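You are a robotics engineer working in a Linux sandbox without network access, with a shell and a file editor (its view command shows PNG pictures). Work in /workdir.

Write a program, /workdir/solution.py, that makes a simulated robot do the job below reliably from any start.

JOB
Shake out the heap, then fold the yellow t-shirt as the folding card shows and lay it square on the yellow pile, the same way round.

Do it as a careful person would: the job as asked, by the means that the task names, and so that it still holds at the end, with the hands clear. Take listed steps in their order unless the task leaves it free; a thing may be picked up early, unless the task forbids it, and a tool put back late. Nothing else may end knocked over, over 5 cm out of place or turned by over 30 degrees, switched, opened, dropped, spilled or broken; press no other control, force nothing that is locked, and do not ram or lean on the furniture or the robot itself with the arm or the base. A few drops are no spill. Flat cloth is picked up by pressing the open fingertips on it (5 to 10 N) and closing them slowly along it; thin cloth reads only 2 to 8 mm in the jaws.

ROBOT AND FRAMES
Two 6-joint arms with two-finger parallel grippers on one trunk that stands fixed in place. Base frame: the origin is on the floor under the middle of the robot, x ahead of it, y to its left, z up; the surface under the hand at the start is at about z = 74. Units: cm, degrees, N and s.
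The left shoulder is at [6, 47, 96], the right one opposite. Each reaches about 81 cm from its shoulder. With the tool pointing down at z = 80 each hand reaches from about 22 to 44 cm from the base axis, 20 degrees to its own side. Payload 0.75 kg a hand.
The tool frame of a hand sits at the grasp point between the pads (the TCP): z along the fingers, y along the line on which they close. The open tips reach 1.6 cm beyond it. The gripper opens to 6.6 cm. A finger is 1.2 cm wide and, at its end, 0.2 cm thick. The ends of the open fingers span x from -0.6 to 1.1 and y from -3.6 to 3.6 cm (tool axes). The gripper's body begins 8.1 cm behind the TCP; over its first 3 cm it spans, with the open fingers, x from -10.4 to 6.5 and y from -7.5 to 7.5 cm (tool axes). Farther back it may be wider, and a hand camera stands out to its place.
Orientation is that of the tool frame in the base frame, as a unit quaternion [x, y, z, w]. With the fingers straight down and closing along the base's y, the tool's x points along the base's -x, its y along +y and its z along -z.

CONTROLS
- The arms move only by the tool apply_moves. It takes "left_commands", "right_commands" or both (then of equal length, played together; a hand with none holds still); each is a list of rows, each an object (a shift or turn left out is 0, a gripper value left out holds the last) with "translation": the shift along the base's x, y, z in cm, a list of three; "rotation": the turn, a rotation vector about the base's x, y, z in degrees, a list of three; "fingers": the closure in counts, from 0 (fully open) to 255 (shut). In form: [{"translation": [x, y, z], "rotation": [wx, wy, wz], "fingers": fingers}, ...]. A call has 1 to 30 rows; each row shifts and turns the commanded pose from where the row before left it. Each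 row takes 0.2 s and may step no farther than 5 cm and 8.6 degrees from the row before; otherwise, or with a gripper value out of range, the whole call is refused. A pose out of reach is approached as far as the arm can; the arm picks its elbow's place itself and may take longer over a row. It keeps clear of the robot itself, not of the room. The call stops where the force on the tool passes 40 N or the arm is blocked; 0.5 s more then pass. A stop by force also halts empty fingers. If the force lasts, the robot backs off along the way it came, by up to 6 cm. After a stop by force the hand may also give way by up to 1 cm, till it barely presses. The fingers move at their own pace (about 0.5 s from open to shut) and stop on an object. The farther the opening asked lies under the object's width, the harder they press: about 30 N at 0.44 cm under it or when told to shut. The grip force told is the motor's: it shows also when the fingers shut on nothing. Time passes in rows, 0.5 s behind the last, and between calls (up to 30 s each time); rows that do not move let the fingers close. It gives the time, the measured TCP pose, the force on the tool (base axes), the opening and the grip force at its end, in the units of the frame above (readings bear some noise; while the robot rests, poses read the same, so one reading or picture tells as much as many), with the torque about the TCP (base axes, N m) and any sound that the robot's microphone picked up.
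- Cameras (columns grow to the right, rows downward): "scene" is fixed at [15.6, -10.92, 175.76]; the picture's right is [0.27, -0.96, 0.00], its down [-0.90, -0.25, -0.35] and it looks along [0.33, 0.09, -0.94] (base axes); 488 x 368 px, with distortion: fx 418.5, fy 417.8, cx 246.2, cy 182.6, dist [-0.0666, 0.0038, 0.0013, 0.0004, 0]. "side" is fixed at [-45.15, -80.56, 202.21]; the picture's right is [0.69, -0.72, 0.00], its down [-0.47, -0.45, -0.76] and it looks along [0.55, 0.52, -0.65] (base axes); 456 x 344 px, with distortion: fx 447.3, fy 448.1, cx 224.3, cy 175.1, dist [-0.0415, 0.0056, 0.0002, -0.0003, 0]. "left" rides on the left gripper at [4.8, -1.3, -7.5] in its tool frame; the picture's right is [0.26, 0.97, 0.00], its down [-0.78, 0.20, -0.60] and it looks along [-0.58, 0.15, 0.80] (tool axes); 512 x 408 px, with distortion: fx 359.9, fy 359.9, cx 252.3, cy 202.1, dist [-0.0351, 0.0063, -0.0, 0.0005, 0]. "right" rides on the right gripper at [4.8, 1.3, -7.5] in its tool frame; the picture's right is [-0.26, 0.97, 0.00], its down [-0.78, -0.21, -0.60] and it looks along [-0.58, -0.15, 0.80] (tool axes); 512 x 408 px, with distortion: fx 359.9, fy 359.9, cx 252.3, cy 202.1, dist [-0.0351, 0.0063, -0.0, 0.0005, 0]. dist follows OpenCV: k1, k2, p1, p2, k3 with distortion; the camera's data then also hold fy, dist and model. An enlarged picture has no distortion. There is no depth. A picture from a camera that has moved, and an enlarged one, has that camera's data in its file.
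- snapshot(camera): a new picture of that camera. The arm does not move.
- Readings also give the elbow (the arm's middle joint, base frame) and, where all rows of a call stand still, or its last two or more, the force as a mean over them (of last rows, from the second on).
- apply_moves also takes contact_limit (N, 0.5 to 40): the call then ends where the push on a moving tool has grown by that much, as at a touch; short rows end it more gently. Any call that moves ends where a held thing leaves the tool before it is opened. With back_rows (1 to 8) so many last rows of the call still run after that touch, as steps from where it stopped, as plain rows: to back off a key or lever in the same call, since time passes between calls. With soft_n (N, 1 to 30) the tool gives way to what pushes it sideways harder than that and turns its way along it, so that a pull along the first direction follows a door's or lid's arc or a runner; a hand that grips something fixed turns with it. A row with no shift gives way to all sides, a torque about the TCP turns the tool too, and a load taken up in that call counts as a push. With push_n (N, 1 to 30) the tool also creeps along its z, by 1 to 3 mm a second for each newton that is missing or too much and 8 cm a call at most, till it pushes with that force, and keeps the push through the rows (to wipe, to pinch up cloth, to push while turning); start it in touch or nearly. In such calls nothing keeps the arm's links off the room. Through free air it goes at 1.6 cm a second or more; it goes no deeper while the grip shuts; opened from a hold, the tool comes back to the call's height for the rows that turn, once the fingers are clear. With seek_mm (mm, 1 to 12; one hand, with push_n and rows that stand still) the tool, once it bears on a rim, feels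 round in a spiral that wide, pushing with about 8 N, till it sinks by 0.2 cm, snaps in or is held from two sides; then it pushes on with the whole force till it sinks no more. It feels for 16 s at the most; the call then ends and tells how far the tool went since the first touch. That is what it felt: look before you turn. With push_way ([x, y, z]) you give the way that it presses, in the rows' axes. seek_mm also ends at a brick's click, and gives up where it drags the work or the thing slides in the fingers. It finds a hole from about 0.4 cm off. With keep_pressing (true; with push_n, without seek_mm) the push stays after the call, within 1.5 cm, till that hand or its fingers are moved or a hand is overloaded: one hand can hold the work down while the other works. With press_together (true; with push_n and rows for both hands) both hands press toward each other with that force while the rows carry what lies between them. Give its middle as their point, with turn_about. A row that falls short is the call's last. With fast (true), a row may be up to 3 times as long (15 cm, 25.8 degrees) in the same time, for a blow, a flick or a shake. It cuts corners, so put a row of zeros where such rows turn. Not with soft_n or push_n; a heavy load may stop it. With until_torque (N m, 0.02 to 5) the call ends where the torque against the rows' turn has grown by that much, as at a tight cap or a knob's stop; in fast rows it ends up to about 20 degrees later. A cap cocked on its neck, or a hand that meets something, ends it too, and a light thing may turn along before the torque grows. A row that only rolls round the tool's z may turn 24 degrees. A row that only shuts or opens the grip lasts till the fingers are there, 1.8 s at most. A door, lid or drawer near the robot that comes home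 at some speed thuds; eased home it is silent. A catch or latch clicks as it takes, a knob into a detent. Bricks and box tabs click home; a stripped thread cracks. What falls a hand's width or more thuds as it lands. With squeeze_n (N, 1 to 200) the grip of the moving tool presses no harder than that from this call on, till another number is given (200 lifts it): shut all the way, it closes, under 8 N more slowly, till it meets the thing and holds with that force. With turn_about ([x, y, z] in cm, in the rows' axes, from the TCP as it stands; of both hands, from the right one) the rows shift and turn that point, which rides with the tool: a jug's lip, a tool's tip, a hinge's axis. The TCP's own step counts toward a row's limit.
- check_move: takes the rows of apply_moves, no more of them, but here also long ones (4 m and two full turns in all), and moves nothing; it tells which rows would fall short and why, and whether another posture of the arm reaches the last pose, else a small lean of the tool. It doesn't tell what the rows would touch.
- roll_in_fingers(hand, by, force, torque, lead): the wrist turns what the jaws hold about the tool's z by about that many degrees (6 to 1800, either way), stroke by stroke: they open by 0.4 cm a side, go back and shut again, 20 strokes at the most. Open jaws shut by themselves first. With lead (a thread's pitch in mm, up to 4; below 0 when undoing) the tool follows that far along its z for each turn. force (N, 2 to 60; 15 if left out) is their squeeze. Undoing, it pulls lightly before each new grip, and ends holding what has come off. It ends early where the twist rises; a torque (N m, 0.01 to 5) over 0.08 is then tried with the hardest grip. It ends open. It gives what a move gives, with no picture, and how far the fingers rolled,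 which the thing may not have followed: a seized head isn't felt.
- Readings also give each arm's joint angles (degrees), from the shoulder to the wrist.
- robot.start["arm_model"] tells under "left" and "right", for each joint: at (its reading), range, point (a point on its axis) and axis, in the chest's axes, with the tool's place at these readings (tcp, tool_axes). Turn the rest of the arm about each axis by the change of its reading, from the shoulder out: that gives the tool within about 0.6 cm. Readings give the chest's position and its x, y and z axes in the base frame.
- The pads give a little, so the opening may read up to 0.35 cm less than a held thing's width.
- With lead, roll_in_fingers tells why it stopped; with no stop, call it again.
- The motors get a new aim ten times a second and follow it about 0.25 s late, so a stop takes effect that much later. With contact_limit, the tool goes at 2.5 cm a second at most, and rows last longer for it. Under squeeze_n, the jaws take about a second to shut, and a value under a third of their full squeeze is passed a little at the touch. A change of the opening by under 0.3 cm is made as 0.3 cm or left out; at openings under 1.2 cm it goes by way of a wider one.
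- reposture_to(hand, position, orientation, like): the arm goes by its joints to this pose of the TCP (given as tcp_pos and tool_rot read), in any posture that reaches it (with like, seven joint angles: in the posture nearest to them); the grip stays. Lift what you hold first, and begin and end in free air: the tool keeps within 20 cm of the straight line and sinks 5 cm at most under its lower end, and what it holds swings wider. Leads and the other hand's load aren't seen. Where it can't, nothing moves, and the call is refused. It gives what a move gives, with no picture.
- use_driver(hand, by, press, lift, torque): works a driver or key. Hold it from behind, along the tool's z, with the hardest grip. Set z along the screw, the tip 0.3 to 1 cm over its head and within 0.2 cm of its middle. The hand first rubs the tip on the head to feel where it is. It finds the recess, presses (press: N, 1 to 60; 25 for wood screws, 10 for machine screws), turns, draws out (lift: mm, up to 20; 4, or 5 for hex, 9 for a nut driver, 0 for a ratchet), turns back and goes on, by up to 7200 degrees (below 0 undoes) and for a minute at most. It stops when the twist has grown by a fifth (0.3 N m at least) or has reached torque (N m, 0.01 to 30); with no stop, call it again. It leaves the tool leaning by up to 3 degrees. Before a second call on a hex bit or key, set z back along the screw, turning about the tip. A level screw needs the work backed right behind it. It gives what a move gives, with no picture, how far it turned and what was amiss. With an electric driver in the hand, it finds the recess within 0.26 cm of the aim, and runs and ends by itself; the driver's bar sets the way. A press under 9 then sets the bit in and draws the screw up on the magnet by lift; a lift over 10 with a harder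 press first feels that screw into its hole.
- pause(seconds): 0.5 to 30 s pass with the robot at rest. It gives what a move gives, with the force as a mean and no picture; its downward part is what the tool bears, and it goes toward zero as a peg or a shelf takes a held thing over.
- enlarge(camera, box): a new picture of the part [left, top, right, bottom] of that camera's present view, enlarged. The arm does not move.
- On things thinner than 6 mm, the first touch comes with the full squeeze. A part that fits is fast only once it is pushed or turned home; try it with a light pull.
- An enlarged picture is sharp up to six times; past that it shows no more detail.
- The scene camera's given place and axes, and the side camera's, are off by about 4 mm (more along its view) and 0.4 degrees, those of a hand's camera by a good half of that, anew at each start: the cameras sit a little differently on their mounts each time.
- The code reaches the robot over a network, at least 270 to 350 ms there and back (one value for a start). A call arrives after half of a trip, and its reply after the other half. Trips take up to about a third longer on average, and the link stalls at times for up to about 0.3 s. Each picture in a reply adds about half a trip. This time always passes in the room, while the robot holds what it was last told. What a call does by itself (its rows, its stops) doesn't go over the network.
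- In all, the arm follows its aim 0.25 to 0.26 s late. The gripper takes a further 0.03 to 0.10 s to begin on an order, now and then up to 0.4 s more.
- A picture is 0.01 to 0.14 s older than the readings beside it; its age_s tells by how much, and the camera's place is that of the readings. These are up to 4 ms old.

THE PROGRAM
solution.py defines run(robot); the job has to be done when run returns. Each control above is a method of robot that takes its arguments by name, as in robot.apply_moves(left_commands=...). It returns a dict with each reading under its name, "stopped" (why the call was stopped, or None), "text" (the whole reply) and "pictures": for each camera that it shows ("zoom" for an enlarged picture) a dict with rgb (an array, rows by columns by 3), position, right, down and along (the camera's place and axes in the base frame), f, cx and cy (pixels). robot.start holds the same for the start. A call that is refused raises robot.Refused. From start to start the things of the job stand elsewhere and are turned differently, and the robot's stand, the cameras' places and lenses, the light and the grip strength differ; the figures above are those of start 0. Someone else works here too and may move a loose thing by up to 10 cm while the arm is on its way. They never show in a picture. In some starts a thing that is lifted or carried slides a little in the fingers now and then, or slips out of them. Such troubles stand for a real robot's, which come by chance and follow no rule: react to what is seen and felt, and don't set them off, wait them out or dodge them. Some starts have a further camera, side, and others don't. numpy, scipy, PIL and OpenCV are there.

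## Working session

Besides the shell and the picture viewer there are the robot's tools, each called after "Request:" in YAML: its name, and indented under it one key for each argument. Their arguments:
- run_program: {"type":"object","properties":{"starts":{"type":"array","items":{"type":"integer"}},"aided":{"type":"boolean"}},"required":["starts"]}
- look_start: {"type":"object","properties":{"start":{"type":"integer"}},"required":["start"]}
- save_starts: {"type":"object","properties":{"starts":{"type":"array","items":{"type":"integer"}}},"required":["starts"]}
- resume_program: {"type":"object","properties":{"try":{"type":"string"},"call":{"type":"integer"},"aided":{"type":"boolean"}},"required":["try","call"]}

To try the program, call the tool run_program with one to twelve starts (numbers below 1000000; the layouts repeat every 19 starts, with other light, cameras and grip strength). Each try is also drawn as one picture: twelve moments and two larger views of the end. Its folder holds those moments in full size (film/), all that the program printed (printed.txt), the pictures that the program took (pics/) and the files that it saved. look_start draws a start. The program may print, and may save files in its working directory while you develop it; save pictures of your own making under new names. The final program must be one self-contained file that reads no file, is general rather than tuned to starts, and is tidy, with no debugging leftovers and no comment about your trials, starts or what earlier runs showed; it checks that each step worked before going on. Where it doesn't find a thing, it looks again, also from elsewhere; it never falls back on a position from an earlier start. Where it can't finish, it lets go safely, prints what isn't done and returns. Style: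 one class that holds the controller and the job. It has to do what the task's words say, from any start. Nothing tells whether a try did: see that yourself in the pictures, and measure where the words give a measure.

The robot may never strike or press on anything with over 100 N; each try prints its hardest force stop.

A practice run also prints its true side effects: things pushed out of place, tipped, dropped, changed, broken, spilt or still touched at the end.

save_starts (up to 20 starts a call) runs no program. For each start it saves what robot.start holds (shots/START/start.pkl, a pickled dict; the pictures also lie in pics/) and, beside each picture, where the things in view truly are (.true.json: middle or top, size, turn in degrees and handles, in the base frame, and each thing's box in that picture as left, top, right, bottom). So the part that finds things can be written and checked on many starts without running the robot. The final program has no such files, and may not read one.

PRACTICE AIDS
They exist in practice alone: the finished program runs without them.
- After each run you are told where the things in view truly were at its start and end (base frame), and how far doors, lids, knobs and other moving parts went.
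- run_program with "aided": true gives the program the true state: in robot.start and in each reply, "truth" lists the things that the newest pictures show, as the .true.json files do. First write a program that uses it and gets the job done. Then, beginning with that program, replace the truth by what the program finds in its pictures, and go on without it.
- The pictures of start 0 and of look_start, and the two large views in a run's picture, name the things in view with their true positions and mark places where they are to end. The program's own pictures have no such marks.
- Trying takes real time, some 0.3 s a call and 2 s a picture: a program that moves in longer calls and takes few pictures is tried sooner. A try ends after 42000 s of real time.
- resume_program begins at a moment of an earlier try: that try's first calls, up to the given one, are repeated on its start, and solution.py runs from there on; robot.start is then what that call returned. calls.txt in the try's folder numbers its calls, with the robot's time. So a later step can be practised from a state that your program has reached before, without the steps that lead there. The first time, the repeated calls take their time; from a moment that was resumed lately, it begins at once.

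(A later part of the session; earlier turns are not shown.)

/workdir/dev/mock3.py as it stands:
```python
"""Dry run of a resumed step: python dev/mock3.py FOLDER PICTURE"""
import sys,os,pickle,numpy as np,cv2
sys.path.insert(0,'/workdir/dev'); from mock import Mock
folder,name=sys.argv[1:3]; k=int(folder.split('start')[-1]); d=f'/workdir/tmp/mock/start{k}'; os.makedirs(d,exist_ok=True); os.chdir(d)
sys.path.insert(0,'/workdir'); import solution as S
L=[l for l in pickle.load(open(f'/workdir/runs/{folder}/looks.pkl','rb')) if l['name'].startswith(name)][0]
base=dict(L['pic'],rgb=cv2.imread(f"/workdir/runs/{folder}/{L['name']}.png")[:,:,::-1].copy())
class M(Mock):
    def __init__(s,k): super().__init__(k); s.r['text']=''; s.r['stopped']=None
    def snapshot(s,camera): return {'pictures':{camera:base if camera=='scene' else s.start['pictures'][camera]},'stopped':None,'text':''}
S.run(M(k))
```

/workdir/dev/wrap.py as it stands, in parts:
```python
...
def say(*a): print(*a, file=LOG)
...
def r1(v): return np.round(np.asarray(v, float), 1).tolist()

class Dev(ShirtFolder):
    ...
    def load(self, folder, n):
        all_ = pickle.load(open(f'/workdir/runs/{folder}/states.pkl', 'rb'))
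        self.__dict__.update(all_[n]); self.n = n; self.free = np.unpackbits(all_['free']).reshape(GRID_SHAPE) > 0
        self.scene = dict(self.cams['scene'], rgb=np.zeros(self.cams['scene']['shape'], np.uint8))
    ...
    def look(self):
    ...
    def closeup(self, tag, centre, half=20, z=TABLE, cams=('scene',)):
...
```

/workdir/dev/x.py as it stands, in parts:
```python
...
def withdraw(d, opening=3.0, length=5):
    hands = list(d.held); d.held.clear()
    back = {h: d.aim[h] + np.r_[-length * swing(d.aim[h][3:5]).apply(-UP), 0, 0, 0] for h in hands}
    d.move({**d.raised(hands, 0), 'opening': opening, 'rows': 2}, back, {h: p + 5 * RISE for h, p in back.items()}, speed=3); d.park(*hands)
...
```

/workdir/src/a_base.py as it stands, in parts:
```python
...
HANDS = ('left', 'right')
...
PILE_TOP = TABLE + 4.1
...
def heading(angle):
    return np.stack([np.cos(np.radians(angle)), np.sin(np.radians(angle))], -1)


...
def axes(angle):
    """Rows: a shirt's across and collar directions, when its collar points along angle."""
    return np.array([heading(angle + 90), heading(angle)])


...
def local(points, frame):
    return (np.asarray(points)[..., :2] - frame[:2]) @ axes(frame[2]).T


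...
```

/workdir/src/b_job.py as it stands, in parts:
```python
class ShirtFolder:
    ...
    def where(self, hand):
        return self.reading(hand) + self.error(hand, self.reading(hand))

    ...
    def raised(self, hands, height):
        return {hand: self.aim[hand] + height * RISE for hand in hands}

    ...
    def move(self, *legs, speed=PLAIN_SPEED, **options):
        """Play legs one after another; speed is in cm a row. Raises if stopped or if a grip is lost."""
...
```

```bash
cd /workdir; cat dev/x.py; for f in dev/e3s.py dev/e4s.py dev/e5s.py dev/e6s.py; do echo "## $f"; cat $f; done
```

```text
WALL = 3000
LEAD = 0.8
SOFT = ('did not fold',)
def variant(start): return {}
def end_at(d, u, way):
    own = local(GRID[d.shirt], d.frame); return way * (way * own[abs(own[:, 0] - u) < 0.5, 1]).max()
def grab(d, options, opening=5.0, force=7, thickness=0.3):
    grips = d.choose(options); d.pinch(grips, opening, force, thickness)
    for h in grips: d.held[h] = np.zeros(2)
    say('  widths', [d.state[h + '_gripper_width'] for h in grips]); return grips
def unroll(d, ends, length, gap, drag=3, ahead=61):
    def stage(hanging, lift=0):
        pts = {h: at(ends[h] + (hanging + drag * min(hanging / 22, 1), 0), TABLE + 1.8 + hanging + lift) for h in HANDS}
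        pts['left'][0] = min(pts['left'][0], ahead)
        left, right = (within_reach(h, np.r_[pts[h], 0, 0, 0])[:3] for h in HANDS)
        right[1] = left[1] - np.sqrt(gap ** 2 - (right - left)[0] ** 2 - (right - left)[2] ** 2)
        return {h: d.carrying(h, p) for h, p in zip(HANDS, (left, right))}
    d.move({**d.raised(HANDS, 5), 'speed': 3}, stage(length, 4), {}, speed=6)
    d.closeup('hang', np.mean([d.aim[h][:2] for h in HANDS], 0), 30, TABLE + 22, ('scene', 'side'))
    stages = [stage(s) for s in np.linspace(length, 0, 25)]
    d.move({h: [p[h] for p in stages] for h in HANDS}, speed=4)
def shot(d, tag, half=29):
    d.find_shirt(); d.closeup(tag, GRID[d.shirt].mean(0), half, TABLE, ('scene', 'side'))
def refit(d):
    for _ in range(2):
        u, v = local(d.rim, d.frame).T
        d.frame, dist = register(d.rim[(u > -6) & ((u < 15) | (v < -10))], traced(OUTLINE), d.frame)
    say('  refit', r1(d.frame), round(np.mean(dist < 1.2), 2))
def begin(d, folder, n):
    d.load(folder, n)
    for h in HANDS:
        if h not in d.held: d.resync(h)
    d.find_shirt()
def spread(d, opening=4.5, force=3):
    hands = list(d.held); d.held.clear(); d.press(hands, force, opening, 0.5); d.let_go(*hands)
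def far_fold(d, lines, opening, hem_spot, tip_spot, outers, tilts, lean, z, loop=(2.0, 3.0), shots=True):
    own = local(GRID[d.shirt], d.frame)
    hem = furthest(own[own[:, 1] < -15], (1, -1)); tip = furthest(own, (1, 0.1))
    side = own[abs(own[:, 1] - hem[1] - 1.5) < 0.4, 0].max()
    spots = {'left': np.array([side, end_at(d, side - 1.5, -1)]) + hem_spot, 'right': tip + tip_spot}
    say('  spots', r1(hem), r1(tip), {h: r1(s) for h, s in spots.items()})
    grab(d, {h: d.aimed_pinches(h, place(spots[h], d.frame), d.frame[2] + o, t, 15) for h, o, t in zip(HANDS, outers, tilts)}, opening)
    across = axes(d.frame[2])[0]
    grips = {h: local(d.where(h), d.frame) - (0.5, 0) for h in HANDS}
    flaps = np.array([grips[h][0] for h in HANDS]) - lines
    ends = {h: place((line - flap + lp, grips[h][1]), d.frame) for h, line, flap, lp in zip(HANDS, lines, flaps, loop)}
    d.move({h: arc(d.aim[h], d.carrying(h, at(ends[h], TABLE + zz), l * across), 0.45 * flap + 1) for h, flap, zz, l in zip(HANDS, flaps, z, lean)}, speed=3)
    d.find_shirt()
    further = np.clip(1.8 * (d.side_edge(1) - lines), (-1, -1), (3, 6)); say('  further', further)
    d.move({h: d.aim[h] - np.r_[length * across, 0, 0, 0, 0] for h, length in zip(HANDS, further)}, speed=2)
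    d.closeup('pulled', GRID[d.shirt].mean(0), 27, TABLE, ('scene', 'side'))
def withdraw(d, opening=3.0, length=5):
    hands = list(d.held); d.held.clear()
    back = {h: d.aim[h] + np.r_[-length * swing(d.aim[h][3:5]).apply(-UP), 0, 0, 0] for h in hands}
    d.move({**d.raised(hands, 0), 'opening': opening, 'rows': 2}, back, {h: p + 5 * RISE for h, p in back.items()}, speed=3); d.park(*hands)
def scoop(d, options, outers, opening=4.0, force=7, thickness=0.3, share=1.0, tag=None):
    """options are planned at the places where the fingers meet; the inner finger stays put by share."""
    grips = d.choose(options); op = opening if isinstance(opening, dict) else {h: opening for h in grips}
    out = {h: heading(g[5] + 90) * np.sign(heading(g[5] + 90) @ heading(outers[h])) for h, g in grips.items()}
    shift = {h: np.r_[share * op[h] / 2 * out[h], 0, 0, 0, 0] for h in grips}
    say('  scoop', {h: r1(g) for h, g in grips.items()}, op); d.looks[-1]['grips'] += [(g + shift[h], op[h]) for h, g in grips.items()]
    above = lambda z: {h: g + shift[h] + z * RISE for h, g in grips.items()}
    d.move({**above(12), 'opening': op, 'speed': 12}, {}, {**above(1.8 + thickness), 'speed': 3.5})
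    low = {h: d.made_up(h) - 1.4 * RISE for h in grips}
    steps = [{**{h: low[h] - min(s + 0.2, 1) * shift[h] - LEAD * np.r_[out[h], 0, 0, 0, 0] for h in grips}, 'opening': {h: max(op[h] * (1 - s), 1.3) if s < 1 else 0 for h in grips}} for s in (0.2, 0.45, 0.7, 1)]
    d.move(low, {'rows': 4}, *steps, {'opening': 0}, push_n=force, push_way=[0, 0, -1], squeeze_n=60)
    for h in grips:
        d.sent[h][2] = d.aim[h][2] = d.reading(h)[2] - 0.6; d.held[h] = np.zeros(2)
    say('  widths', [d.state[h + '_gripper_width'] for h in grips], {h: r1(d.where(h)[:2] - g[:2]) for h, g in grips.items()}); return grips
def far_fold(d, lines, opening, hem_spot, tip_spot, outers, tilts, lean, z, loop=(2.0, 3.0), height=(5, 9), share=1.0):
    own = local(GRID[d.shirt], d.frame)
    hem = furthest(own[own[:, 1] < -15], (1, -1)); tip = furthest(own, (1, 0.1))
    side = own[abs(own[:, 1] - hem[1] - 1.5) < 0.4, 0].max()
    spots = {'left': np.array([side, end_at(d, side - 1.5, -1)]) + hem_spot, 'right': tip + tip_spot}
    say('  spots', r1(hem), r1(tip), {h: r1(s) for h, s in spots.items()})
    outers = {h: d.frame[2] + o for h, o in zip(HANDS, outers)}
    scoop(d, {h: d.aimed_pinches(h, place(spots[h], d.frame), outers[h], t, 25) for h, t in zip(HANDS, tilts)}, outers, opening, share=share)
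    across = axes(d.frame[2])[0]
    grips = {h: local(d.where(h), d.frame) for h in HANDS}
    flaps = np.array([grips[h][0] for h in HANDS]) - lines
    ends = {h: place((line - flap + lp, grips[h][1]), d.frame) for h, line, flap, lp in zip(HANDS, lines, flaps, loop)}
    d.move({h: arc(d.aim[h], d.carrying(h, at(ends[h], TABLE + zz), d.aim[h][3:5] + l * across), hh) for h, zz, l, hh in zip(HANDS, z, lean, height)}, speed=3)
    d.find_shirt()
    further = np.clip(1.8 * (d.side_edge(1) - lines), (-1, -1), (3, 6)); say('  further', further)
    d.move({h: d.aim[h] - np.r_[length * across, 0, 0, 0, 0] for h, length in zip(HANDS, further)}, speed=2)
    d.closeup('pulled', GRID[d.shirt].mean(0), 27, TABLE, ('scene', 'side'))
def follow(d, outline, normals, guess, spread=7):
    E = ndimage.gaussian_filter(d.view.yellow.astype(np.float32), 1.2), ndimage.gaussian_filter((d.view.wood & ~d.view.yellow).astype(np.float32), 1.2)
    def score(f): return (sample(E[0], place(outline - 0.5 * normals, f)) * sample(E[1], place(outline + 0.5 * normals, f))).sum()
    c = [np.r_[place((du, dv), guess), guess[2] + t] for du in np.arange(-2, 2.1, 0.4) for dv in np.arange(-spread, spread, 0.3) for t in (-6, -3, 0, 3, 6)]
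    s = [score(f) for f in c]; f = c[np.argmax(s)]
    say('  follow', r1(guess), '->', r1(f), round(max(s)), 'of', len(outline)); return f
def hem_fold(d, u0=8.0, inner=2.6, opening=4.0, tilts=(7, 7), end_z=4, short=4.8, target=(38.3, -11.5)):
    depth = depth_in(d.shirt); gy, gx = np.gradient(ndimage.gaussian_filter(depth, 3))
    own = local(d.rim, d.frame); keep = own[:, 1] > -4
    outline = own[keep]; normals = unit(np.column_stack([sample(gy, d.rim[keep]), sample(gx, d.rim[keep])])) @ axes(d.frame[2]).T
    hem_mid = sum(d.edge_at(s, -33, -28) for s in (1, -1)) / 2; top_mid = sum(d.edge_at(s, -2, 7) for s in (1, -1)) / 2
    shoulder = np.mean([end_at(d, top_mid + u, 1) for u in (-8.6, 8.6)])
    spots = {h: np.array([hem_mid + s * u0, end_at(d, hem_mid + s * u0, -1) + inner]) for h, s in zip(HANDS, (1, -1))}
    say('  spots', {h: r1(s) for h, s in spots.items()}, 'mid', r1([hem_mid, top_mid]), 'shoulder', r1(shoulder))
    d.memo.update(outline=outline, shoulder=shoulder, top_mid=top_mid)
    outers = {h: d.frame[2] + 180 for h in HANDS}
    grips = scoop(d, {h: d.aimed_pinches(h, place(spots[h], d.frame), outers[h], t, 32, (-130, 130)) for h, t in zip(HANDS, tilts)}, outers, opening, thickness=0.8)
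    goals = {h: (spots[h][0] - hem_mid + top_mid, shoulder - short) for h in HANDS}
    grips = {h: d.aim[h].copy() for h in HANDS}
    needed = np.array(target) - place((top_mid, shoulder), d.frame)
    out = needed[0] + 1.5
    shift = min(SHOULDER['right'][1] + np.sqrt(74.5 ** 2 - (grips['right'][0] + out - 6) ** 2) - grips['right'][1], needed[1] - 3)
    height = np.clip(14 + (needed[1] - shift - 3) / 0.85, 14, 23); say('  needed', needed, 'shift', shift, 'height', height)
    d.move({h: g + np.r_[0.5 * out, 0.2 * shift, 0.4 * height, 0, 0, 0] for h, g in grips.items()},
           {h: g + np.r_[out, shift, height, 0, 0, 0] for h, g in grips.items()}, speed=3)
    d.find_shirt(); d.closeup('drawn', (38, -6), 30, TABLE + 5, ('scene',))
    d.frame = follow(d, outline, normals, d.frame + np.r_[needed, 0], 5)
    toward_hem = -axes(d.frame[2])[1]
    def stage(before, z): return kept_apart({h: d.carrying(h, at(place((u, v - before), d.frame), TABLE + z), {'left': (0, -10), 'right': (5, 30)}[h]) for h, (u, v) in goals.items()})
    stages = [stage(*p) for p in resampled([(20, min(height, 19)), (14, 17), (8, 13), (3, 8), (0, end_z)], np.linspace(0, 1, 9))]
    for p in stages: say('   ', {h: r1(p[h]) for h in HANDS}, r1(clearance(*(bulk(h, p[h]) for h in HANDS))))
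    d.move({h: [p[h] for p in stages] for h in HANDS}, speed=3)
    say('  at', {h: r1(local(d.where(h), d.frame)) for h in HANDS}, goals)
def take_collar_end(d, inner=4.5, opening=6.0, tilts=(8, 16), force=9, u0=8.0):
    fold, collar = d.ends()
    mid = sum(d.edge_at(s, fold + 3, collar - 6) for s in (1, -1)) / 2
    shoulder = np.mean([end_at(d, mid + s * u0, 1) for s in (1, -1)])
    spots = {h: np.array([mid + s * u0, shoulder - inner]) for h, s in zip(HANDS, (-1, 1))}
    say('  spots', {h: r1(s) for h, s in spots.items()}, 'mid', r1(mid), 'shoulder', r1(shoulder), 'width', r1([d.edge_at(s, fold + 3, collar - 6) for s in (1, -1)]))
    outers = {h: d.frame[2] for h in HANDS}
    scoop(d, {h: d.aimed_pinches(h, place(spots[h], d.frame), outers[h], t, 32, turns) for h, t, turns in zip(HANDS, tilts, ((10, 110), (90, 165)))}, outers, opening, force, thickness=2.0)
    d.memo.update(base=np.r_[place((mid, fold), d.frame), d.frame[2]], length=collar - fold)
    d.memo.update(own={h: local(d.where(h), d.memo['base']) for h in HANDS}, twists={h: d.aim[h][5] for h in HANDS})
def holding(d, frame, v, z, lean=(0, 0)):
    """frame lies on the fold and faces the way that the collar did"""
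    m = d.memo
    return kept_apart({h: np.r_[at(place((0.97 * m['own'][h][0], v), frame), z), lean[h] if isinstance(lean, dict) else lean, m['twists'][h] + frame[2] - m['base'][2]] for h in HANDS})
def route(d, stages, **k):
    for p in stages: say('   ', {h: r1(p[h]) for h in HANDS}, r1(clearance(*(bulk(h, p[h]) for h in HANDS))), r1([off_deck(p[h]) for h in HANDS]))
    d.move({h: [p[h] for p in stages] for h in HANDS}, **k)
def on_pile(d, along=0):
    base = d.memo['base']
    return np.r_[place((0, along - d.memo['length'] / 2), d.pile), base[2] + wrap(d.pile[2] + 180 - base[2] + 90) - 90]
def lift_and_turn(d):
    m = d.memo; base = m['base']; hang = np.mean([m['own'][h][1] for h in HANDS]); high = PILE_TOP + hang + 4
    up = [holding(d, base, v, z) for v, z in ((hang - 1, TABLE + 6), (0.7 * hang, TABLE + 0.75 * hang), (0.5 * hang, TABLE + hang + 2), (0.5 * hang, high))]
    start = np.r_[place((0, 0.5 * hang), base), base[2]]; end = on_pile(d, 2.5)
    route(d, up + [holding(d, start + s * (end - start), 0, high) for s in np.linspace(0.1, 1, 10)], speed=3.5)
    d.closeup('hang', end[:2], 25, high - 10, ('scene', 'side'))
def lay_on_pile(d, leans, short=1.0, end_z=3.5):
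    m = d.memo; hang = np.mean([m['own'][h][1] for h in HANDS]); end = on_pile(d)
    path = resampled([(2.5, hang + 4), (3, hang - 0.5), (0.5 * hang, 0.75 * hang), (0.8 * hang, 0.45 * hang), (hang - short, end_z)], np.linspace(0, 1, 9))
    route(d, [holding(d, end, -v, PILE_TOP + z, {h: s * np.array(leans[h]) for h in HANDS}) for (v, z), s in zip(path, np.linspace(0, 1, 9))], speed=3)
    say('  at', {h: r1(local(d.where(h), d.pile)) for h in HANDS})
    d.closeup('down', d.pile, 22, PILE_TOP, ('scene', 'side'))
def level(d, hand, point, twist, z=TABLE, lean=0):
    leans = lean + np.array(sorted(np.arange(-50, 51, 1.0), key=abs)); tip = at(point, z)
    error = d.error(hand, within_reach(hand, np.r_[tip, 0, 0, 0]))[:3]
    ok = arm_can(hand, tip - error, leans[:, None] * heading(twist), 57.5)
    return np.r_[tip, leans[ok.argmax()] * heading(twist), twist]
def packet(d):
    fold, collar = d.ends(); far, near = (d.edge_at(s, fold + 3, collar - 6) for s in (1, -1))
    return np.r_[place(((far + near) / 2, (fold + collar) / 2), d.frame), d.frame[2]], (far - near) / 2, (collar - fold) / 2
def turn_packet(d, goal=(43, -10, -180), force=3, offsets=(-4.5, 3.5), gap=0.5):
    start, half, _ = packet(d); turn = goal[2] - start[2]; R = max(goal[0] - start[0], 0)
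    say('  packet', r1(start), round(half, 1))
    frames = [np.r_[place((R * np.sin(a), R * (1 - np.cos(a))), start), start[2] - np.degrees(a)] for a in np.radians(np.linspace(0, -turn, 13))]
    frames.append(np.r_[frames[-1][0], min(goal[1], frames[-1][1]), goal[2]])
    def cage(f, gap, z=TABLE): return {h: level(d, h, place((s * (half + gap), v), f), f[2] + t, z) for h, s, v, t in zip(HANDS, (-1, 1), offsets, (90, 270))}
    wide = cage(start, 2.5)
    d.move({**{h: p + 12 * RISE for h, p in wide.items()}, 'opening': FULL_OPENING, 'speed': 12}, {}, {**{h: p + 1.5 * RISE for h, p in wide.items()}, 'speed': 3.5})
    sag = {h: (d.made_up(h) - d.aim[h]) * RISE for h in HANDS}
    stages = [cage(f, gap) for f in frames]
    for p in stages[::3]: say('   ', {h: r1(p[h]) for h in HANDS}, r1(clearance(*(bulk(h, p[h]) for h in HANDS))), r1([off_deck(p[h]) for h in HANDS]))
    d.move({h: wide[h] + sag[h] for h in HANDS}, {'rows': 3}, {h: [p[h] + sag[h] for p in stages] for h in HANDS}, speed=2, push_n=force, push_way=[0, 0, -1])
    for h in HANDS: d.sent[h][2] = d.aim[h][2] = d.reading(h)[2] - 0.3
    d.closeup('caged', frames[-1], 22, TABLE, ('scene',))
    wide = cage(frames[-1], 2.5, TABLE + 0.7)
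    d.move(wide, {h: p + 8 * RISE for h, p in wide.items()}); d.park()
    d.frame = frames[-1]
def take_collar_end(d, inner=4.5, opening=6.3, tilts=(17, 17), askews=(-30, 10), force=9, inside=(3.2, 2.6)):
    fold, collar = d.ends()
    sides = [d.edge_at(s, collar - 9, collar - 3) for s in (-1, 1)]; sides[1] -= 0.5
    mid = sum(d.edge_at(s, fold + 3, collar - 6) for s in (1, -1)) / 2 - 0.25
    shoulder = np.mean([end_at(d, mid + s * 8, 1) for s in (1, -1)])
    spots = {h: np.array([e - s * i, shoulder - inner]) for h, s, e, i in zip(HANDS, (-1, 1), sides, inside)}
    say('  spots', {h: r1(s) for h, s in spots.items()}, 'mid', r1(mid), 'shoulder', r1(shoulder), 'sides', r1(sides))
    outers = {h: d.frame[2] + a for h, a in zip(HANDS, askews)}
    scoop(d, {h: d.aimed_pinches(h, place(spots[h], d.frame), outers[h], t, 20, turns) for h, t, turns in zip(HANDS, tilts, ((0, 110), (90, 160)))}, outers, opening, force, thickness=2.0)
    d.memo.update(base=np.r_[place((mid, fold), d.frame), d.frame[2]], length=collar - fold)
    d.memo.update(own={h: local(d.where(h), d.memo['base']) for h in HANDS}, twists={h: d.aim[h][5] for h in HANDS})
def holding(d, frame, v, z, flipped, lean=(0, 0)):
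    """frame lies on the fold and faces the way that the collar did"""
    m = d.memo; askew = {h: wrap(m['twists'][h] + 90 - m['base'][2], 180) for h in HANDS}
    return kept_apart({h: np.r_[at(place((0.97 * m['own'][h][0], v), frame), z), lean[h] if isinstance(lean, dict) else lean, m['twists'][h] + frame[2] - m['base'][2] - 2 * flipped * askew[h]] for h in HANDS})
def lift_and_turn(d):
    m = d.memo; base = m['base']; hang = np.mean([m['own'][h][1] for h in HANDS]); high = PILE_TOP + hang + 4
    up = [holding(d, base, v, z, f) for v, z, f in ((hang - 1, TABLE + 6, 0.1), (0.7 * hang, TABLE + 0.75 * hang, 0.3), (0.5 * hang, TABLE + hang + 2, 0.4), (0.5 * hang, high, 0.5))]
    start = np.r_[place((0, 0.5 * hang), base), base[2]]; end = on_pile(d, 2.5)
    route(d, up + [holding(d, start + s * (end - start), 0, high, 0.5) for s in np.linspace(0.1, 1, 10)], speed=3.5)
    d.closeup('hang', end[:2], 25, high - 10, ('scene', 'side'))
def lay_on_pile(d, leans, short=1.0, end_z=3.5):
    m = d.memo; hang = np.mean([m['own'][h][1] for h in HANDS]); end = on_pile(d)
    path = resampled([(2.5, hang + 4), (3, hang - 0.5), (0.5 * hang, 0.75 * hang), (0.8 * hang, 0.45 * hang), (hang - short, end_z)], np.linspace(0, 1, 9))
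    route(d, [holding(d, end, -v, PILE_TOP + z, 0.5 + s / 2, {h: s * np.array(leans[h]) for h in HANDS}) for (v, z), s in zip(path, np.linspace(0, 1, 9))], speed=3)
    say('  at', {h: r1(local(d.where(h), d.pile)) for h in HANDS})
    d.closeup('down', d.pile, 22, PILE_TOP, ('scene', 'side'))
def pose_of(tip, rotation, near):
    lean = lean_of(rotation.apply(UP)); twist = bearing((swing(lean).inv() * rotation).apply([-1, 0, 0]))
    return np.r_[tip, lean, near + wrap(twist - near)]
def take_collar_end(d, inner=(4.4, 4.4), opening=5.5, tilts=(19, 19), askews=(-45, 58), force=9, inside=(2.5, 2.5)):
    fold, collar = d.ends()
    sides = [d.edge_at(s, collar - 9, collar - 3) for s in (-1, 1)]; sides[1] -= 0.3
    mid = sum(d.edge_at(s, fold + 3, collar - 6) for s in (1, -1)) / 2 - 0.25
    shoulder = np.mean([end_at(d, mid + s * 8, 1) for s in (1, -1)])
    spots = {h: np.array([e - s * i, shoulder - n]) for h, s, e, i, n in zip(HANDS, (-1, 1), sides, inside, inner)}
    say('  spots', {h: r1(s) for h, s in spots.items()}, 'mid', r1(mid), 'shoulder', r1(shoulder), 'sides', r1(sides))
    outers = {h: d.frame[2] + a for h, a in zip(HANDS, askews)}
    grips = scoop(d, {h: d.aimed_pinches(h, place(spots[h], d.frame), outers[h], t, 12, (-60, 60)) for h, t in zip(HANDS, tilts)}, outers, opening, force, thickness=2.0)
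    m = d.memo; m.update(base=np.r_[place((mid, fold), d.frame), d.frame[2]], length=collar - fold, grips=grips, slant={})
    m['own'] = {h: local(d.where(h), m['base']) for h in HANDS}
    for h, s in zip(HANDS, (1, -1)):
        g = d.where(h); ridge = heading(g[5]) * np.sign(s * heading(g[5]) @ axes(d.frame[2])[0])
        m['slant'][h] = abs(wrap(g[5] + 90 - d.frame[2], 180)) + g[3:5] @ ridge
    say('  slant', m['slant'])
def holding(d, frame, v, z, hung, pitch=(0, 0)):
    """frame lies on the fold and faces the way that the collar did"""
    m = d.memo; poses = {}; across = axes(frame[2])[0]; turned = frame[2] - m['base'][2]
    for h, s, p in zip(HANDS, (1, -1), pitch):
        g = m['grips'][h]; tip = at(place((m['own'][h][0] - s * m.get('wider', 0) * hung, v), frame), z)
        low = np.r_[tip, g[3:5] @ axes(m['base'][2]).T @ axes(frame[2]), g[5] + turned]
        high = np.r_[tip, s * m['slant'][h] * across, frame[2] + 90]
        high[5] = max(high[5] + s * p, outward(h, tip) - 165)
        poses[h] = low + hung * (high - low)
    return kept_apart(poses)
def lift_and_turn(d, land=1.0):
    m = d.memo; base = m['base']; hang = np.mean([m['own'][h][1] for h in HANDS]); high = PILE_TOP + hang + 4
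    up = [holding(d, base, v, z, f) for v, z, f in ((hang - 1, TABLE + 6, 0), (0.7 * hang, TABLE + 0.75 * hang, 0.15), (0.5 * hang, TABLE + hang + 2, 0.3), (0.5 * hang, high, 0.3))]
    start = np.r_[place((0, 0.5 * hang), base), base[2]]; end = on_pile(d, land)
    route(d, up + [holding(d, start + s * (end - start), 0, high, 0.3 + 0.7 * s) for s in np.linspace(0.1, 1, 10)], speed=3.5)
    m['lag'] = {h: np.zeros(6) for h in HANDS}
    d.closeup('hang', end[:2], 25, high - 10, ('scene', 'side'))
def lay_on_pile(d, pitch=(30, 10), land=1.0, short=0.5, end_z=3.5):
    m = d.memo; hang = np.mean([m['own'][h][1] for h in HANDS]); end = on_pile(d)
    path = resampled([(land, hang + 4), (land + 0.5, hang - 0.5), (0.5 * hang, 0.75 * hang), (0.8 * hang, 0.45 * hang), (hang - short, end_z)], np.linspace(0, 1, 9))
    route(d, [{h: p + m['lag'][h] for h, p in holding(d, end, -v, PILE_TOP + z, 1, s * np.array(pitch)).items()} for (v, z), s in zip(path, np.linspace(0, 1, 9))], speed=3)
    say('  at', {h: r1(local(d.where(h), d.pile)) for h in HANDS})
    d.closeup('down', d.pile, 22, PILE_TOP, ('scene', 'side'))
def scoop_film(d, options, outers, opening=4.0, force=7, thickness=0.3, share=1.0, tag=None):
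    grips = d.choose(options); op = {h: opening for h in grips}
    out = {h: heading(g[5] + 90) * np.sign(heading(g[5] + 90) @ heading(outers[h])) for h, g in grips.items()}
    shift = {h: np.r_[share * op[h] / 2 * out[h], 0, 0, 0, 0] for h in grips}
    say('  scoop', {h: r1(g) for h, g in grips.items()}, op)
    above = lambda z: {h: g + shift[h] + z * RISE for h, g in grips.items()}
    d.move({**above(12), 'opening': op, 'speed': 12}, {}, {**above(1.8 + thickness), 'speed': 3.5})
    low = {h: d.made_up(h) - 1.4 * RISE for h in grips}
    steps = [{**{h: low[h] - min(s + 0.2, 1) * shift[h] for h in grips}, 'opening': {h: max(op[h] * (1 - s), 1.3) if s < 1 else 0 for h in grips}} for s in (0.2, 0.45, 0.7, 1)]
    for i, legs in enumerate([(low, {'rows': 4}), steps[:2], steps[2:3], (steps[3], {'opening': 0})]):
        d.move(*legs, push_n=force, push_way=[0, 0, -1], squeeze_n=60, keep_pressing=True)
        for h in HANDS: d.hand_pic(f's{i}', h)
    for h in grips:
        d.sent[h][2] = d.aim[h][2] = d.reading(h)[2] - 0.6; d.held[h] = np.zeros(2)
    return grips
## dev/e3s.py
def main(d):
    begin(d, '013_start3', 88); d.lies_flat()
    own = {'left': (11, end_at(d, 11, -1) + 1.5), 'right': (11.5, end_at(d, 11.5, 1) - 0.9)}; say('  own', own)
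    grab(d, {'left': d.aimed_pinches('left', place(own['left'], d.frame), d.frame[2] + 180, 5),
             'right': d.aimed_pinches('right', place(own['right'], d.frame), d.frame[2] + 15, 4)}, {'left': 5, 'right': 3.4})
    gap = norm((d.where('left') - d.where('right'))[:3]) - 0.3; say('  gap', gap)
    d.frame = np.array([d.edge + 13, -29.0, -90.0])
    unroll(d, {h: place((-8.0, own[h][1]), d.frame) for h in HANDS}, 37.5, gap, 4)
    shot(d, 'down'); refit(d); d.side_edge(-1)
    spread(d)
    shot(d, 'free'); refit(d); d.side_edge(-1)
## dev/e4s.py
def main(d):
    begin(d, '020_start3', 102); refit(d)
    lines = np.clip(20.2 - d.side_edge(-1), 8.5, 12)
    far_fold(d, lines, 3.6, (-2.2, 1.8), (-2.5, -0.3), (90, 95), (3, 0), (30, 42), (2.5, 4.5), loop=(0.5, 3.5), height=(4, 7))
    withdraw(d)
    shot(d, 'free'); d.side_edge(1); d.side_edge(-1)
## dev/e5s.py
def main(d):
    begin(d, '023_start3', 113)
    hem_fold(d)
    d.let_go(*HANDS)
    shot(d, 'free', 20); d.ends()
## dev/e6s.py
def main(d):
    begin(d, '028_start3', 123)
    take_collar_end(d, inner=(4.8, 4.8), opening=6.4, tilts=(11, 8), askews=(-38, 45), inside=(3.3, 2.9), force=10)
    d.memo['wider'] = 1.0
    lift_and_turn(d)
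    for h in HANDS: d.hand_pic('hang', h)
    lay_on_pile(d, pitch=(50, 45), end_z=4.0)
    withdraw(d, 3.0, 6)
    d.look(); d.closeup('free', d.pile, 20, PILE_TOP, ('scene', 'side')); say(d.T)
```

```bash
cd /workdir; cat dev/wrap.py; cat dev/b.sh dev/build.sh; tail -18 runs/036_start3/calls.txt | cut -c1-160; ls runs/036_start3 | head -40
```

```text
# ================================================================ development only
import re, copy, os, time, pickle, traceback, functools
class TimeUp(Exception): pass
LOG = open('log.txt', 'w', buffering=1)
def say(*a): print(*a, file=LOG)
CLEAR = 'mock' in os.getcwd()
_expect = expect
def expect(condition, complaint):
    if not condition: say('!! EXPECT', complaint)
    if not (SOFT and any(w in complaint for w in SOFT)): _expect(condition, complaint)
def r1(v): return np.round(np.asarray(v, float), 1).tolist()

class Dev(ShirtFolder):
    def __init__(self, robot):
        self.t0, self.n, self.nv, self.phase, self.T, self.looks = time.time(), 0, 0, 'start', None, []
        self.states, self.memo = {}, {}
        self.cams = {c: dict({k: v for k, v in p.items() if k != 'rgb'}, shape=p['rgb'].shape) for c, p in robot.start['pictures'].items() if c in ('scene', 'side')}
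        robot.start['pictures'].setdefault('scene', dict(position=[15, -11, 176]))
        super().__init__(robot)
    def call(self, control, **kw):
        if time.time() - self.t0 > WALL: raise TimeUp()
        r = super().call(control, **kw); self.n += 1
        if control not in ('snapshot', 'enlarge') and self.phase != 'calibrate':
            n = len(kw.get('left_commands') or kw.get('right_commands') or [])
            say(f"[{self.n}] {self.phase} {n}r{' push' if 'push_n' in kw else ''} wall {time.time()-self.t0:.0f} t {r['time_s']}", r['stopped'] or '', ' | '.join(l for l in r['text'].splitlines() if l.strip() and not re.match(r'(time_s|left_|right_|chest)', l))[:300] if not r['stopped'] else '')
            if CLEAR and len(self.held) == 2: say('      clear', round(clearance(*(bulk(h, self.reading(h)) for h in HANDS)), 1))
            for h in HANDS:
                if h + '_commands' in kw:
                    say('    ', h[0], r1(self.where(h)), 'err', r1((self.reading(h) - self.sent[h])[:3]), 'F', r[h + '_contact_force'], 'w', r[h + '_gripper_width'], 'q', np.round(r[h + '_joint angles']).astype(int).tolist())
        for t in r.get('truth') or []:
            if t['name'] == 'yellow t-shirt': self.T = t
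        if r.get('truth'): self.truth = r['truth']
        self.keep()
        return r
    KEEP = ('errors', 'aim', 'sent', 'held', 'edge', 'right_limit', 'frame', 'pile', 'pile_home', 'cams', 'T', 'memo')
    def keep(self):
        self.states[self.n] = copy.deepcopy({k: getattr(self, k, None) for k in self.KEEP})
        if self.free is not None: self.states['free'] = np.packbits(self.free)
        pickle.dump(self.states, open('states.pkl', 'wb'))
    def load(self, folder, n):
        all_ = pickle.load(open(f'/workdir/runs/{folder}/states.pkl', 'rb'))
        self.__dict__.update(all_[n]); self.n = n; self.free = np.unpackbits(all_['free']).reshape(GRID_SHAPE) > 0
        self.scene = dict(self.cams['scene'], rgb=np.zeros(self.cams['scene']['shape'], np.uint8))
    def hand_pic(self, tag, hand):
        cv2.imwrite(f'z_{tag}_{hand}.png', self.snapshot(hand)['rgb'][:, :, ::-1])
    def look(self):
        super().look()
        self.nv += 1; self.lookname = f'v{self.nv:02d}_{self.phase}'
        if self.T: say('  look', self.lookname, self.n, 'T', self.T['own_corners'], 'neck', self.T['neck'], 'open', self.T['lies_open'], 'top', self.T['top_z'], 'pile', None if self.pile is None else r1(self.pile))
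        else: say('  look', self.lookname, self.n, 'pile', None if self.pile is None else r1(self.pile))
        self.looks.append(dict(name=self.lookname, call=self.n, T=self.T, truth=getattr(self, 'truth', None), rim=self.rim.astype(np.float32), frame=None if self.frame is None else self.frame.copy(), pile=self.pile, held={h: self.where(h) for h in self.held}, grips=[],
                               pic={k: v for k, v in self.scene.items() if k != 'rgb'}))
        cv2.imwrite(self.lookname + '.png', self.scene['rgb'][:, :, ::-1])
        self.dump(); self.keep()
    def dump(self): pickle.dump(self.looks, open('looks.pkl', 'wb'))
    def lies_open(self):
        ok = super().lies_open(); keep = self.frame.copy(); self.flatness = -1
        if ok: ShirtFolder.lies_flat(self)
        self.looks[-1]['frame'] = self.frame.copy(); self.dump()
        say('  open', ok, 'area', int(self.shirt.sum() / 25), 'flat', round(self.flatness, 2), r1(self.frame), {h: r1(local(self.where(h), self.frame)) for h in self.held}); self.frame = keep
        return ok
    def lay_flat(self, gap, *a): say('  gap', round(gap, 1), {h: r1(v) for h, v in self.held.items()}); super().lay_flat(gap, *a)
    def side_edge(self, side):
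        e = super().side_edge(side); say('  edge', side, r1(e), {h: r1(local(self.where(h), self.frame)) for h in self.held}); return e
    def ends(self):
        e = super().ends(); say('  ends', r1(e)); return e
    def note(self, tag):
        p = np.mean([self.where(h)[:3] for h in self.held], 0)
        self.closeup(tag, p[:2] if tag == 'hang' else self.pile, 22, p[2] - 10 if tag == 'hang' else PILE_TOP, ('scene', 'side')); say('  T', tag, self.T)
    def follow_collar(self, *a):
        f0 = self.frame.copy(); super().follow_collar(*a); self.looks[-1]['frame'] = self.frame.copy(); say('  follow', r1(f0), r1(self.frame), 'expected', round(a[1], 1)); self.dump()
    def pinch(self, grips, opening, *a):
        say('  pinch', {h: r1(g) for h, g in grips.items()}, opening); self.looks[-1]['grips'] += [(g, opening) for g in grips.values()]; self.dump()
        super().pinch(grips, opening, *a)
    def calibrate(self):
        super().calibrate(); say('  errors', r1(np.degrees(self.errors[:10])), r1(self.errors[10:13]), r1(np.degrees(self.errors[13:])), 'edge', self.edge, 'right', self.right_limit)
    def pusher(self, *a):
        p = super().pusher(*a)
        if p: say('  push', r1(a), p[0], r1(p[1][0]))
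        return p
    def closeup(self, tag, centre, half=20, z=TABLE, cams=('scene',)):
        for cam in cams:
            if cam not in self.cams: continue
            ref = self.cams[cam]
            uv = project(ref, [at(np.asarray(centre)[:2] + (i * half, j * half), z) for i, j in ((1, 0), (-1, 0), (0, 1), (0, -1))]); H, W = ref['shape'][:2]
            lo = np.clip(uv.min(0), 0, [W - 8, H - 8]); hi = np.clip(uv.max(0), lo + 8, [W, H])
            p = self.call('enlarge', camera=cam, box=[int(lo[0]), int(lo[1]), int(hi[0]), int(hi[1])])['pictures']['zoom']
            cv2.imwrite(f'z_{tag}_{cam}.png', p['rgb'][:, :, ::-1]); pickle.dump({k: v for k, v in p.items() if k != 'rgb'}, open(f'z_{tag}_{cam}.pkl', 'wb'))

def phase(name):
    inner = getattr(Dev, name)
    @functools.wraps(inner)
    def wrapped(self, *a, **k):
        outer, self.phase = self.phase, name
        say('==', name, 'call', self.n, 'wall', round(time.time() - self.t0), 't', self.state['time_s'])
        try:
            result = inner(self, *a, **k)
            if name in AFTER: AFTER[name](self)
            return result
        finally: self.phase = outer
    setattr(Dev, name, wrapped)
SAVE = ('lay_flat', 'fold_near_side', 'fold_far_side', 'fold_hem', 'stack', 'return_pile')
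def shirt_closeup(tag): return lambda s: s.closeup(f'{tag}{s.n}', GRID[s.shirt].mean(0), 27, cams=('scene', 'side'))
AFTER = {'fold_near_side': shirt_closeup('near'), 'fold_far_side': shirt_closeup('far'), 'fold_hem': shirt_closeup('hem'),
         'stack': lambda s: (s.closeup(f'stack{s.n}', s.pile, 20, PILE_TOP, ('scene', 'side')), say('  T', s.T))}
for _n in ('survey', 'calibrate', 'take_loose_corner', 'hang_and_trail', 'hang_and_drape', 'lay_flat', 'lay_face_down', 'fold_near_side', 'fold_far_side', 'fold_hem', 'stack', 'slide_pile', 'return_pile', 'give_up_grip'):
    phase(_n)

def run(robot):
    start = int(os.getcwd().split('start')[-1]) if 'start' in os.getcwd() else 0
    d = Dev(robot); var = variant(start); d.__dict__.update(var); say('variant', var)
    try: main(d)
    except TimeUp: say('!! TIME UP')
    except RuntimeError as e: say('!! FAILED', e)
    except Exception: say('!! ' + traceback.format_exc())
    say('== end', 'call', d.n, 'wall', round(time.time() - d.t0), 't', d.state['time_s'])
#!/bin/bash
cd /workdir && cat dev/x.py dev/$1s.py > dev/_e.py && dev/build.sh _e && python dev/mock3.py $2 $3 && grep -vE '^\[|^     |^  look' tmp/mock/start${2##*start}/log.txt | cut -c1-170
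#!/bin/bash
cd /workdir && cat src/a_base.py src/b_job.py dev/wrap.py dev/$1.py > solution.py && python -m py_compile solution.py && echo built $1
122 241.1 s apply_moves
123 241.4 s snapshot
124 241.9 s snapshot
125 245.6 s apply_moves
126 248.4 s apply_moves
127 255.1 s apply_moves
128 255.5 s enlarge
129 255.9 s enlarge
130 256.4 s snapshot
131 256.9 s snapshot
132 259.9 s apply_moves
133 260.2 s enlarge
134 260.8 s enlarge
135 263.3 s apply_moves
136 266.0 s apply_moves
137 266.3 s snapshot
138 267.0 s enlarge
139 267.5 s enlarge
calls.txt
film
film.png
log.txt
looks.pkl
pics
printed.txt
solution.py
states.pkl
v01_start.png
v02_start.png
z_down_scene.pkl
z_down_scene.png
z_down_side.pkl
z_down_side.png
z_free_scene.pkl
z_free_scene.png
z_free_side.pkl
z_free_side.png
z_hang_left.png
z_hang_right.png
z_hang_scene.pkl
z_hang_scene.png
z_hang_side.pkl
z_hang_side.png
```

```bash
cd /workdir; cat dev/mock.py dev/mock2.py dev/mock3.py dev/show.py dev/rev.py dev/v2.py; cut -c1-250 runs/036_start3/printed.txt | grep -v "^    {" | head -40
```

```text
"""Kinematics-free stand-in for the robot, to catch plain errors before a real run."""
import pickle,sys,os,json,numpy as np,copy
from scipy.spatial.transform import Rotation as Rot
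class Mock:
    class Refused(Exception): pass
    def __init__(s,start):
        s.start=pickle.load(open(f'/workdir/shots/{start}/start.pkl','rb'))
        s.start['truth']=json.load(open(f'/workdir/shots/{start}/pics/000_scene.true.json'))['things']
        s.r={k:copy.deepcopy(v) for k,v in s.start.items() if k!='pictures'}; s.r['pictures']={}
    def apply_moves(s,left_commands=None,right_commands=None,fast=False,**kw):
        if left_commands and right_commands: assert len(left_commands)==len(right_commands)
        s.r=dict(s.r)
        for h,rows in(('left',left_commands),('right',right_commands)):
            if not rows: continue
            assert 1<=len(rows)<=30
            for row in rows:
                t=np.array(row.get('translation',[0,0,0])); w=np.array(row.get('rotation',[0,0,0]))
                assert np.linalg.norm(t)<=(15 if fast else 5) and np.linalg.norm(w)<=(25.8 if fast else 8.6),row
                s.r[h+'_tcp_pos']=np.round(s.r[h+'_tcp_pos']+t,3).tolist()
                s.r[h+'_tool_rot']=(Rot.from_rotvec(w,degrees=True)*Rot.from_quat(s.r[h+'_tool_rot'])).as_quat().tolist()
                if 'fingers' in row: assert 0<=row['fingers']<=255; s.r[h+'_gripper_width']=max(.3,6.6*(1-row['fingers']/255))
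        s.r['time_s']=round(s.r['time_s']+.2*len(left_commands or right_commands)+.9,1)
        return s.r
    def snapshot(s,camera): return {'pictures':{camera:s.start['pictures'][camera]},'stopped':None,'text':''}
    def enlarge(s,camera,box): return {'pictures':{'zoom':s.start['pictures'][camera]},'stopped':None,'text':''}
    def pause(s,seconds): return s.r
if __name__=='__main__':
    d='/workdir/tmp/mock/start'+sys.argv[1]; os.makedirs(d,exist_ok=True); os.chdir(d)
    sys.path.insert(0,'/workdir'); import solution
    solution.run(Mock(int(sys.argv[1])))
"""Dry run with drawn cloth: catches plain errors in the motion code."""
import sys,os,pickle,numpy as np,cv2
sys.path.insert(0,'/workdir/dev'); from mock import Mock; from geo import load_pic
k=int(sys.argv[1]); d=f'/workdir/tmp/mock/start{k}'; os.makedirs(d,exist_ok=True); os.chdir(d)
sys.path.insert(0,'/workdir'); import solution as S
class M(Mock):
    def __init__(s,k):
        super().__init__(k); s.base=load_pic(f'/workdir/runs/008_start{k}/pics/002_scene.png'); s.r['text']=''; s.r['stopped']=None
    def snapshot(s,camera): return {'pictures':{camera:s.base if camera=='scene' else s.start['pictures'][camera]},'stopped':None,'text':''}
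m=M(k)
def fill(poly):
    im=np.zeros(S.GRID_SHAPE,np.uint8); cv2.fillPoly(im,[S.to_cell(poly).round().astype(np.int32)],1); return im>0
look0=S.ShirtFolder.look; st={'far':0,'hem':0}
def look(f):
    keep=f.pile; look0(f); ph=f.phase; poly=None
    if keep is not None: f.pile=keep
    if ph=='hang_and_trail':
        r=f.where('right')[:2]; poly=r+np.array([(5,0),(8,30),(0,48),(-8,30),(-5,0)])
    elif ph=='hang_and_drape':
        l=f.where('left')[:2]; poly=l+np.array([(0,0),(30,-14),(8,-48),(0,-48)])
    elif ph=='lay_face_down': poly=S.place(S.OUTLINE,f.frame); f.view.purple[:]=False
    elif ph=='fold_near_side': poly=S.place(np.maximum(S.OUTLINE,(-10.1,-99)),f.frame)
    elif ph=='fold_far_side': poly=S.place(np.clip(S.OUTLINE,(-10.1,-99),(10.1,99)),f.frame)
    elif ph=='fold_hem':
        if f.held and f.aim['left'][2]>84: poly=S.place(np.clip(S.OUTLINE,(-10.1,-20),(10.1,99))-(0,18),f.frame)
        else: poly=S.place(np.clip(S.OUTLINE,(-10.1,-12),(10.1,99)),f.frame)
    elif ph=='slide_pile' and getattr(f,'lastpush',None): f.pile=S.after_push(f.pile,*f.lastpush); f.lastpush=None; f.shirt,f.rim=st['shirt']
    if poly is not None: f.shirt=fill(poly); f.rim=S.GRID[S.border(f.shirt)]; st['shirt']=f.shirt,f.rim
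S.ShirtFolder.look=look
p0=S.ShirtFolder.pusher
def pusher(f,*a):
    p=p0(f,*a)
    if p: f.lastpush=a[:3]
    return p
S.ShirtFolder.pusher=pusher
S.run(m)
"""Dry run of a resumed step: python dev/mock3.py FOLDER PICTURE"""
import sys,os,pickle,numpy as np,cv2
sys.path.insert(0,'/workdir/dev'); from mock import Mock
folder,name=sys.argv[1:3]; k=int(folder.split('start')[-1]); d=f'/workdir/tmp/mock/start{k}'; os.makedirs(d,exist_ok=True); os.chdir(d)
sys.path.insert(0,'/workdir'); import solution as S
L=[l for l in pickle.load(open(f'/workdir/runs/{folder}/looks.pkl','rb')) if l['name'].startswith(name)][0]
base=dict(L['pic'],rgb=cv2.imread(f"/workdir/runs/{folder}/{L['name']}.png")[:,:,::-1].copy())
class M(Mock):
    def __init__(s,k): super().__init__(k); s.r['text']=''; s.r['stopped']=None
    def snapshot(s,camera): return {'pictures':{camera:base if camera=='scene' else s.start['pictures'][camera]},'stopped':None,'text':''}
S.run(M(k))
"""python dev/show.py [folder] : log digest and montage of the closeups -> tmp/a.png"""
import sys,glob,os,re,cv2; sys.path.insert(0,'/workdir/dev'); from mont import montage
d=sorted(glob.glob('/workdir/runs/*'))[-1] if len(sys.argv)<2 or sys.argv[1]=='-' else '/workdir/runs/'+sys.argv[1]
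pat=sys.argv[2] if len(sys.argv)>2 else ''; S=int(os.environ.get('S',480)); print(d)
for l in open(d+'/log.txt'):
    l=l.rstrip()
    if re.match(r'\s+[lr] \[',l): print('   ',l.strip().split(' q ')[0]) if os.environ.get('V') else None
    elif l.startswith('['): print(l[:200]) if os.environ.get('V') else None
    else: print(l[:260])
fs=[f for f in sorted(glob.glob(d+'/z_*.png'),key=os.path.getmtime) if re.search(pat,f)]
ims=[]
for f in fs:
    im=cv2.imread(f); k=S/max(im.shape[:2]); ims.append(cv2.resize(im,None,fx=k,fy=k,interpolation=cv2.INTER_AREA))
if ims: cv2.imwrite('/workdir/tmp/a.png',montage(ims,int(os.environ.get('COLS',min(len(ims),4))),[os.path.basename(f)[2:-4] for f in fs]))
"""Review helpers: python dev/rev.py RUN pattern [starts...] -> tmp/a.png"""
import sys,pickle,glob,os,re; sys.path.insert(0,'/workdir/dev')
from mont import montage
exec(open('/workdir/src/a_base.py').read())
def looks(run,k): return pickle.load(open(f'/workdir/runs/{run}_start{k}/looks.pkl','rb'))
def starts(run): return sorted(int(p.split('start')[-1]) for p in glob.glob(f'/workdir/runs/{run}_start*'))
def pic(run,k,L): return dict(L['pic'],rgb=cv2.imread(f"/workdir/runs/{run}_start{k}/{L['name']}.png")[:,:,::-1].copy())
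def zpic(path): return dict(pickle.load(open(path[:-4]+'.pkl','rb')),rgb=cv2.imread(path)[:,:,::-1].copy())
def ortho(p,box,px=5,z=TABLE+.4):
    x1,x0,y1,y0=box; X,Y=np.meshgrid(np.arange(x1,x0,-1/px),np.arange(y1,y0,-1/px),indexing='ij')
    uv=project(p,np.dstack([X,Y,np.full(X.shape,z)])).astype(np.float32)
    return cv2.remap(p['rgb'],uv[...,0],uv[...,1],cv2.INTER_CUBIC)[:,:,::-1].copy(),lambda q:np.round((np.array([y1,x1])-np.asarray(q,float)[...,1::-1])*px).astype(np.int32)
def draw(run,k,L,box=(75,15,25,-55),px=4,rim=True,outline=True):
    o,c=ortho(pic(run,k,L),box,px)
    if rim:
        for q in c(L['rim'])[::2]:
            if 0<=q[0]<o.shape[1] and 0<=q[1]<o.shape[0]: o[q[1],q[0]]=(255,0,0)
    if outline and L['frame'] is not None and re.search('lay_face|fold',L['name']):
        lo=-10.1 if 'fold' in L['name'] else -99; hi=10.1 if re.search('far|hem',L['name']) else 99
        cv2.polylines(o,[c(place(np.clip(OUTLINE,(lo,-99),(hi,99)),L['frame']))],True,(0,255,0),1)
    if L['T']:
        for p,col in zip(L['T']['own_corners'],[(0,160,0),(0,90,0),(255,255,0),(0,120,255)]): cv2.circle(o,tuple(c(p).tolist()),4,col,1)
    for g,op in L['grips']: cv2.line(o,*(tuple(c(g[:2]+s*op/2*heading(g[5]+90)).tolist()) for s in(1,-1)),(0,0,255),2)
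    for g in L['held'].values(): cv2.drawMarker(o,tuple(c(g).tolist()),(255,255,255),cv2.MARKER_CROSS,8)
    return o
if __name__=='__main__':
    run,pat=sys.argv[1:3]; ks=[int(a) for a in sys.argv[3:]] or starts(run); ims=[];lab=[]
    for k in ks:
        for L in looks(run,k):
            if re.search(pat,L['name']): ims.append(draw(run,k,L,px=float(os.environ.get('PX',4)))); lab.append(f"{k} {L['name'][:3]} {L['name'][4:][-9:]}")
    cv2.imwrite('/workdir/tmp/a.png',montage(ims,int(os.environ.get('COLS',6)),lab,1)); print(len(ims))

WALL = 6300
SOFT = ('did not fold',)
STARTS = [0, 1, 2, 3, 5, 6, 8, 9, 11, 15, 17, 26]
def variant(start):
    i = STARTS.index(start) if start in STARTS else 0
    edge = dict(closing=0, opening=2.6, margin=0.3, inset=0.9)
    over = dict(closing=0, opening=3.0, margin=-0.4, inset=0.9)
    return dict(UNWIND=[-135, -90, 90][i % 3], SLANT=[0, 6][i % 2], DRAG=[3, 7][i // 6], SLACK=[1.5, 3, 4.5][i // 2 % 3],
                NEAR=[(0, 2, 'plain'), (0, 1.8, 'spread')][i // 3 % 2],
                FAR=[(30, 4.5, 'plain'), (30, 2.2, 'wipe'), (30, 2.5, 'plain')][i % 3],
                LAY_PINCH=edge, SIDE_PINCH=[edge, over][i // 3 % 2],
                HEM_PINCH=[dict(closing=90), dict(closing=90, opening=2.8, margin=0.4, inset=1.0)][i % 2],
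                STACK_HANDS=('left',) if i % 4 == 1 else HANDS, STACK_RELEASE=['plain', 'spread'][i // 4 % 2],
                EDGE_PINCH=dict(closing=90, opening=4.0, margin=0.0) if i % 4 in (1, 2) else dict(closing=90))
def main(d):
    for attempt in range(3):
        try:
            if not attempt: d.survey()
            d.shake_out(); d.fold_near_side(); d.fold_far_side(); d.fold_hem(); d.stack(); d.return_pile()
            break
        except RuntimeError as e:
            say('!! AGAIN', e)
            if time.time() - d.t0 > 3000: return d.look()
            d.give_up_grip()
    d.closeup('end', d.pile, 20, PILE_TOP, ('scene', 'side')); say('  T', d.T)
```

```bash
cd /workdir; cat > dev/e10s.py <<'EOF'
def main(d):
    d.load('036_start3', 134)
    across = axes(d.pile[2])[0]; hands = list(HANDS); d.held.clear()
    d.move({**d.raised(hands, 0), 'rows': 3}, squeeze_n=1.5)
    for i in range(2):
        d.move({h: d.aim[h] + np.r_[s * 1.5 * across + 0.3 * heading(d.pile[2]), 0, 0, 0, 0] for h, s in zip(HANDS, (1, -1))}, speed=1, squeeze_n=1.5)
        say('  at', {h: r1(local(d.where(h), d.pile)) for h in HANDS}, [d.state[h + '_grasp_force'] for h in HANDS])
        d.closeup(f'pull{i}', d.pile, 20, PILE_TOP, ('scene', 'side'))
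    d.held = {h: 0 for h in HANDS}
    withdraw(d, 3.0, 6)
    d.look(); d.closeup('free', d.pile, 20, PILE_TOP, ('scene', 'side')); say(d.T)
EOF
dev/b.sh e10 036_start3 v02
```

```text
built _e
variant {}
!! EXPECT a hand did not get where it was sent
!! FAILED a hand did not get where it was sent
== end call 135 wall 0 t 1.5
```

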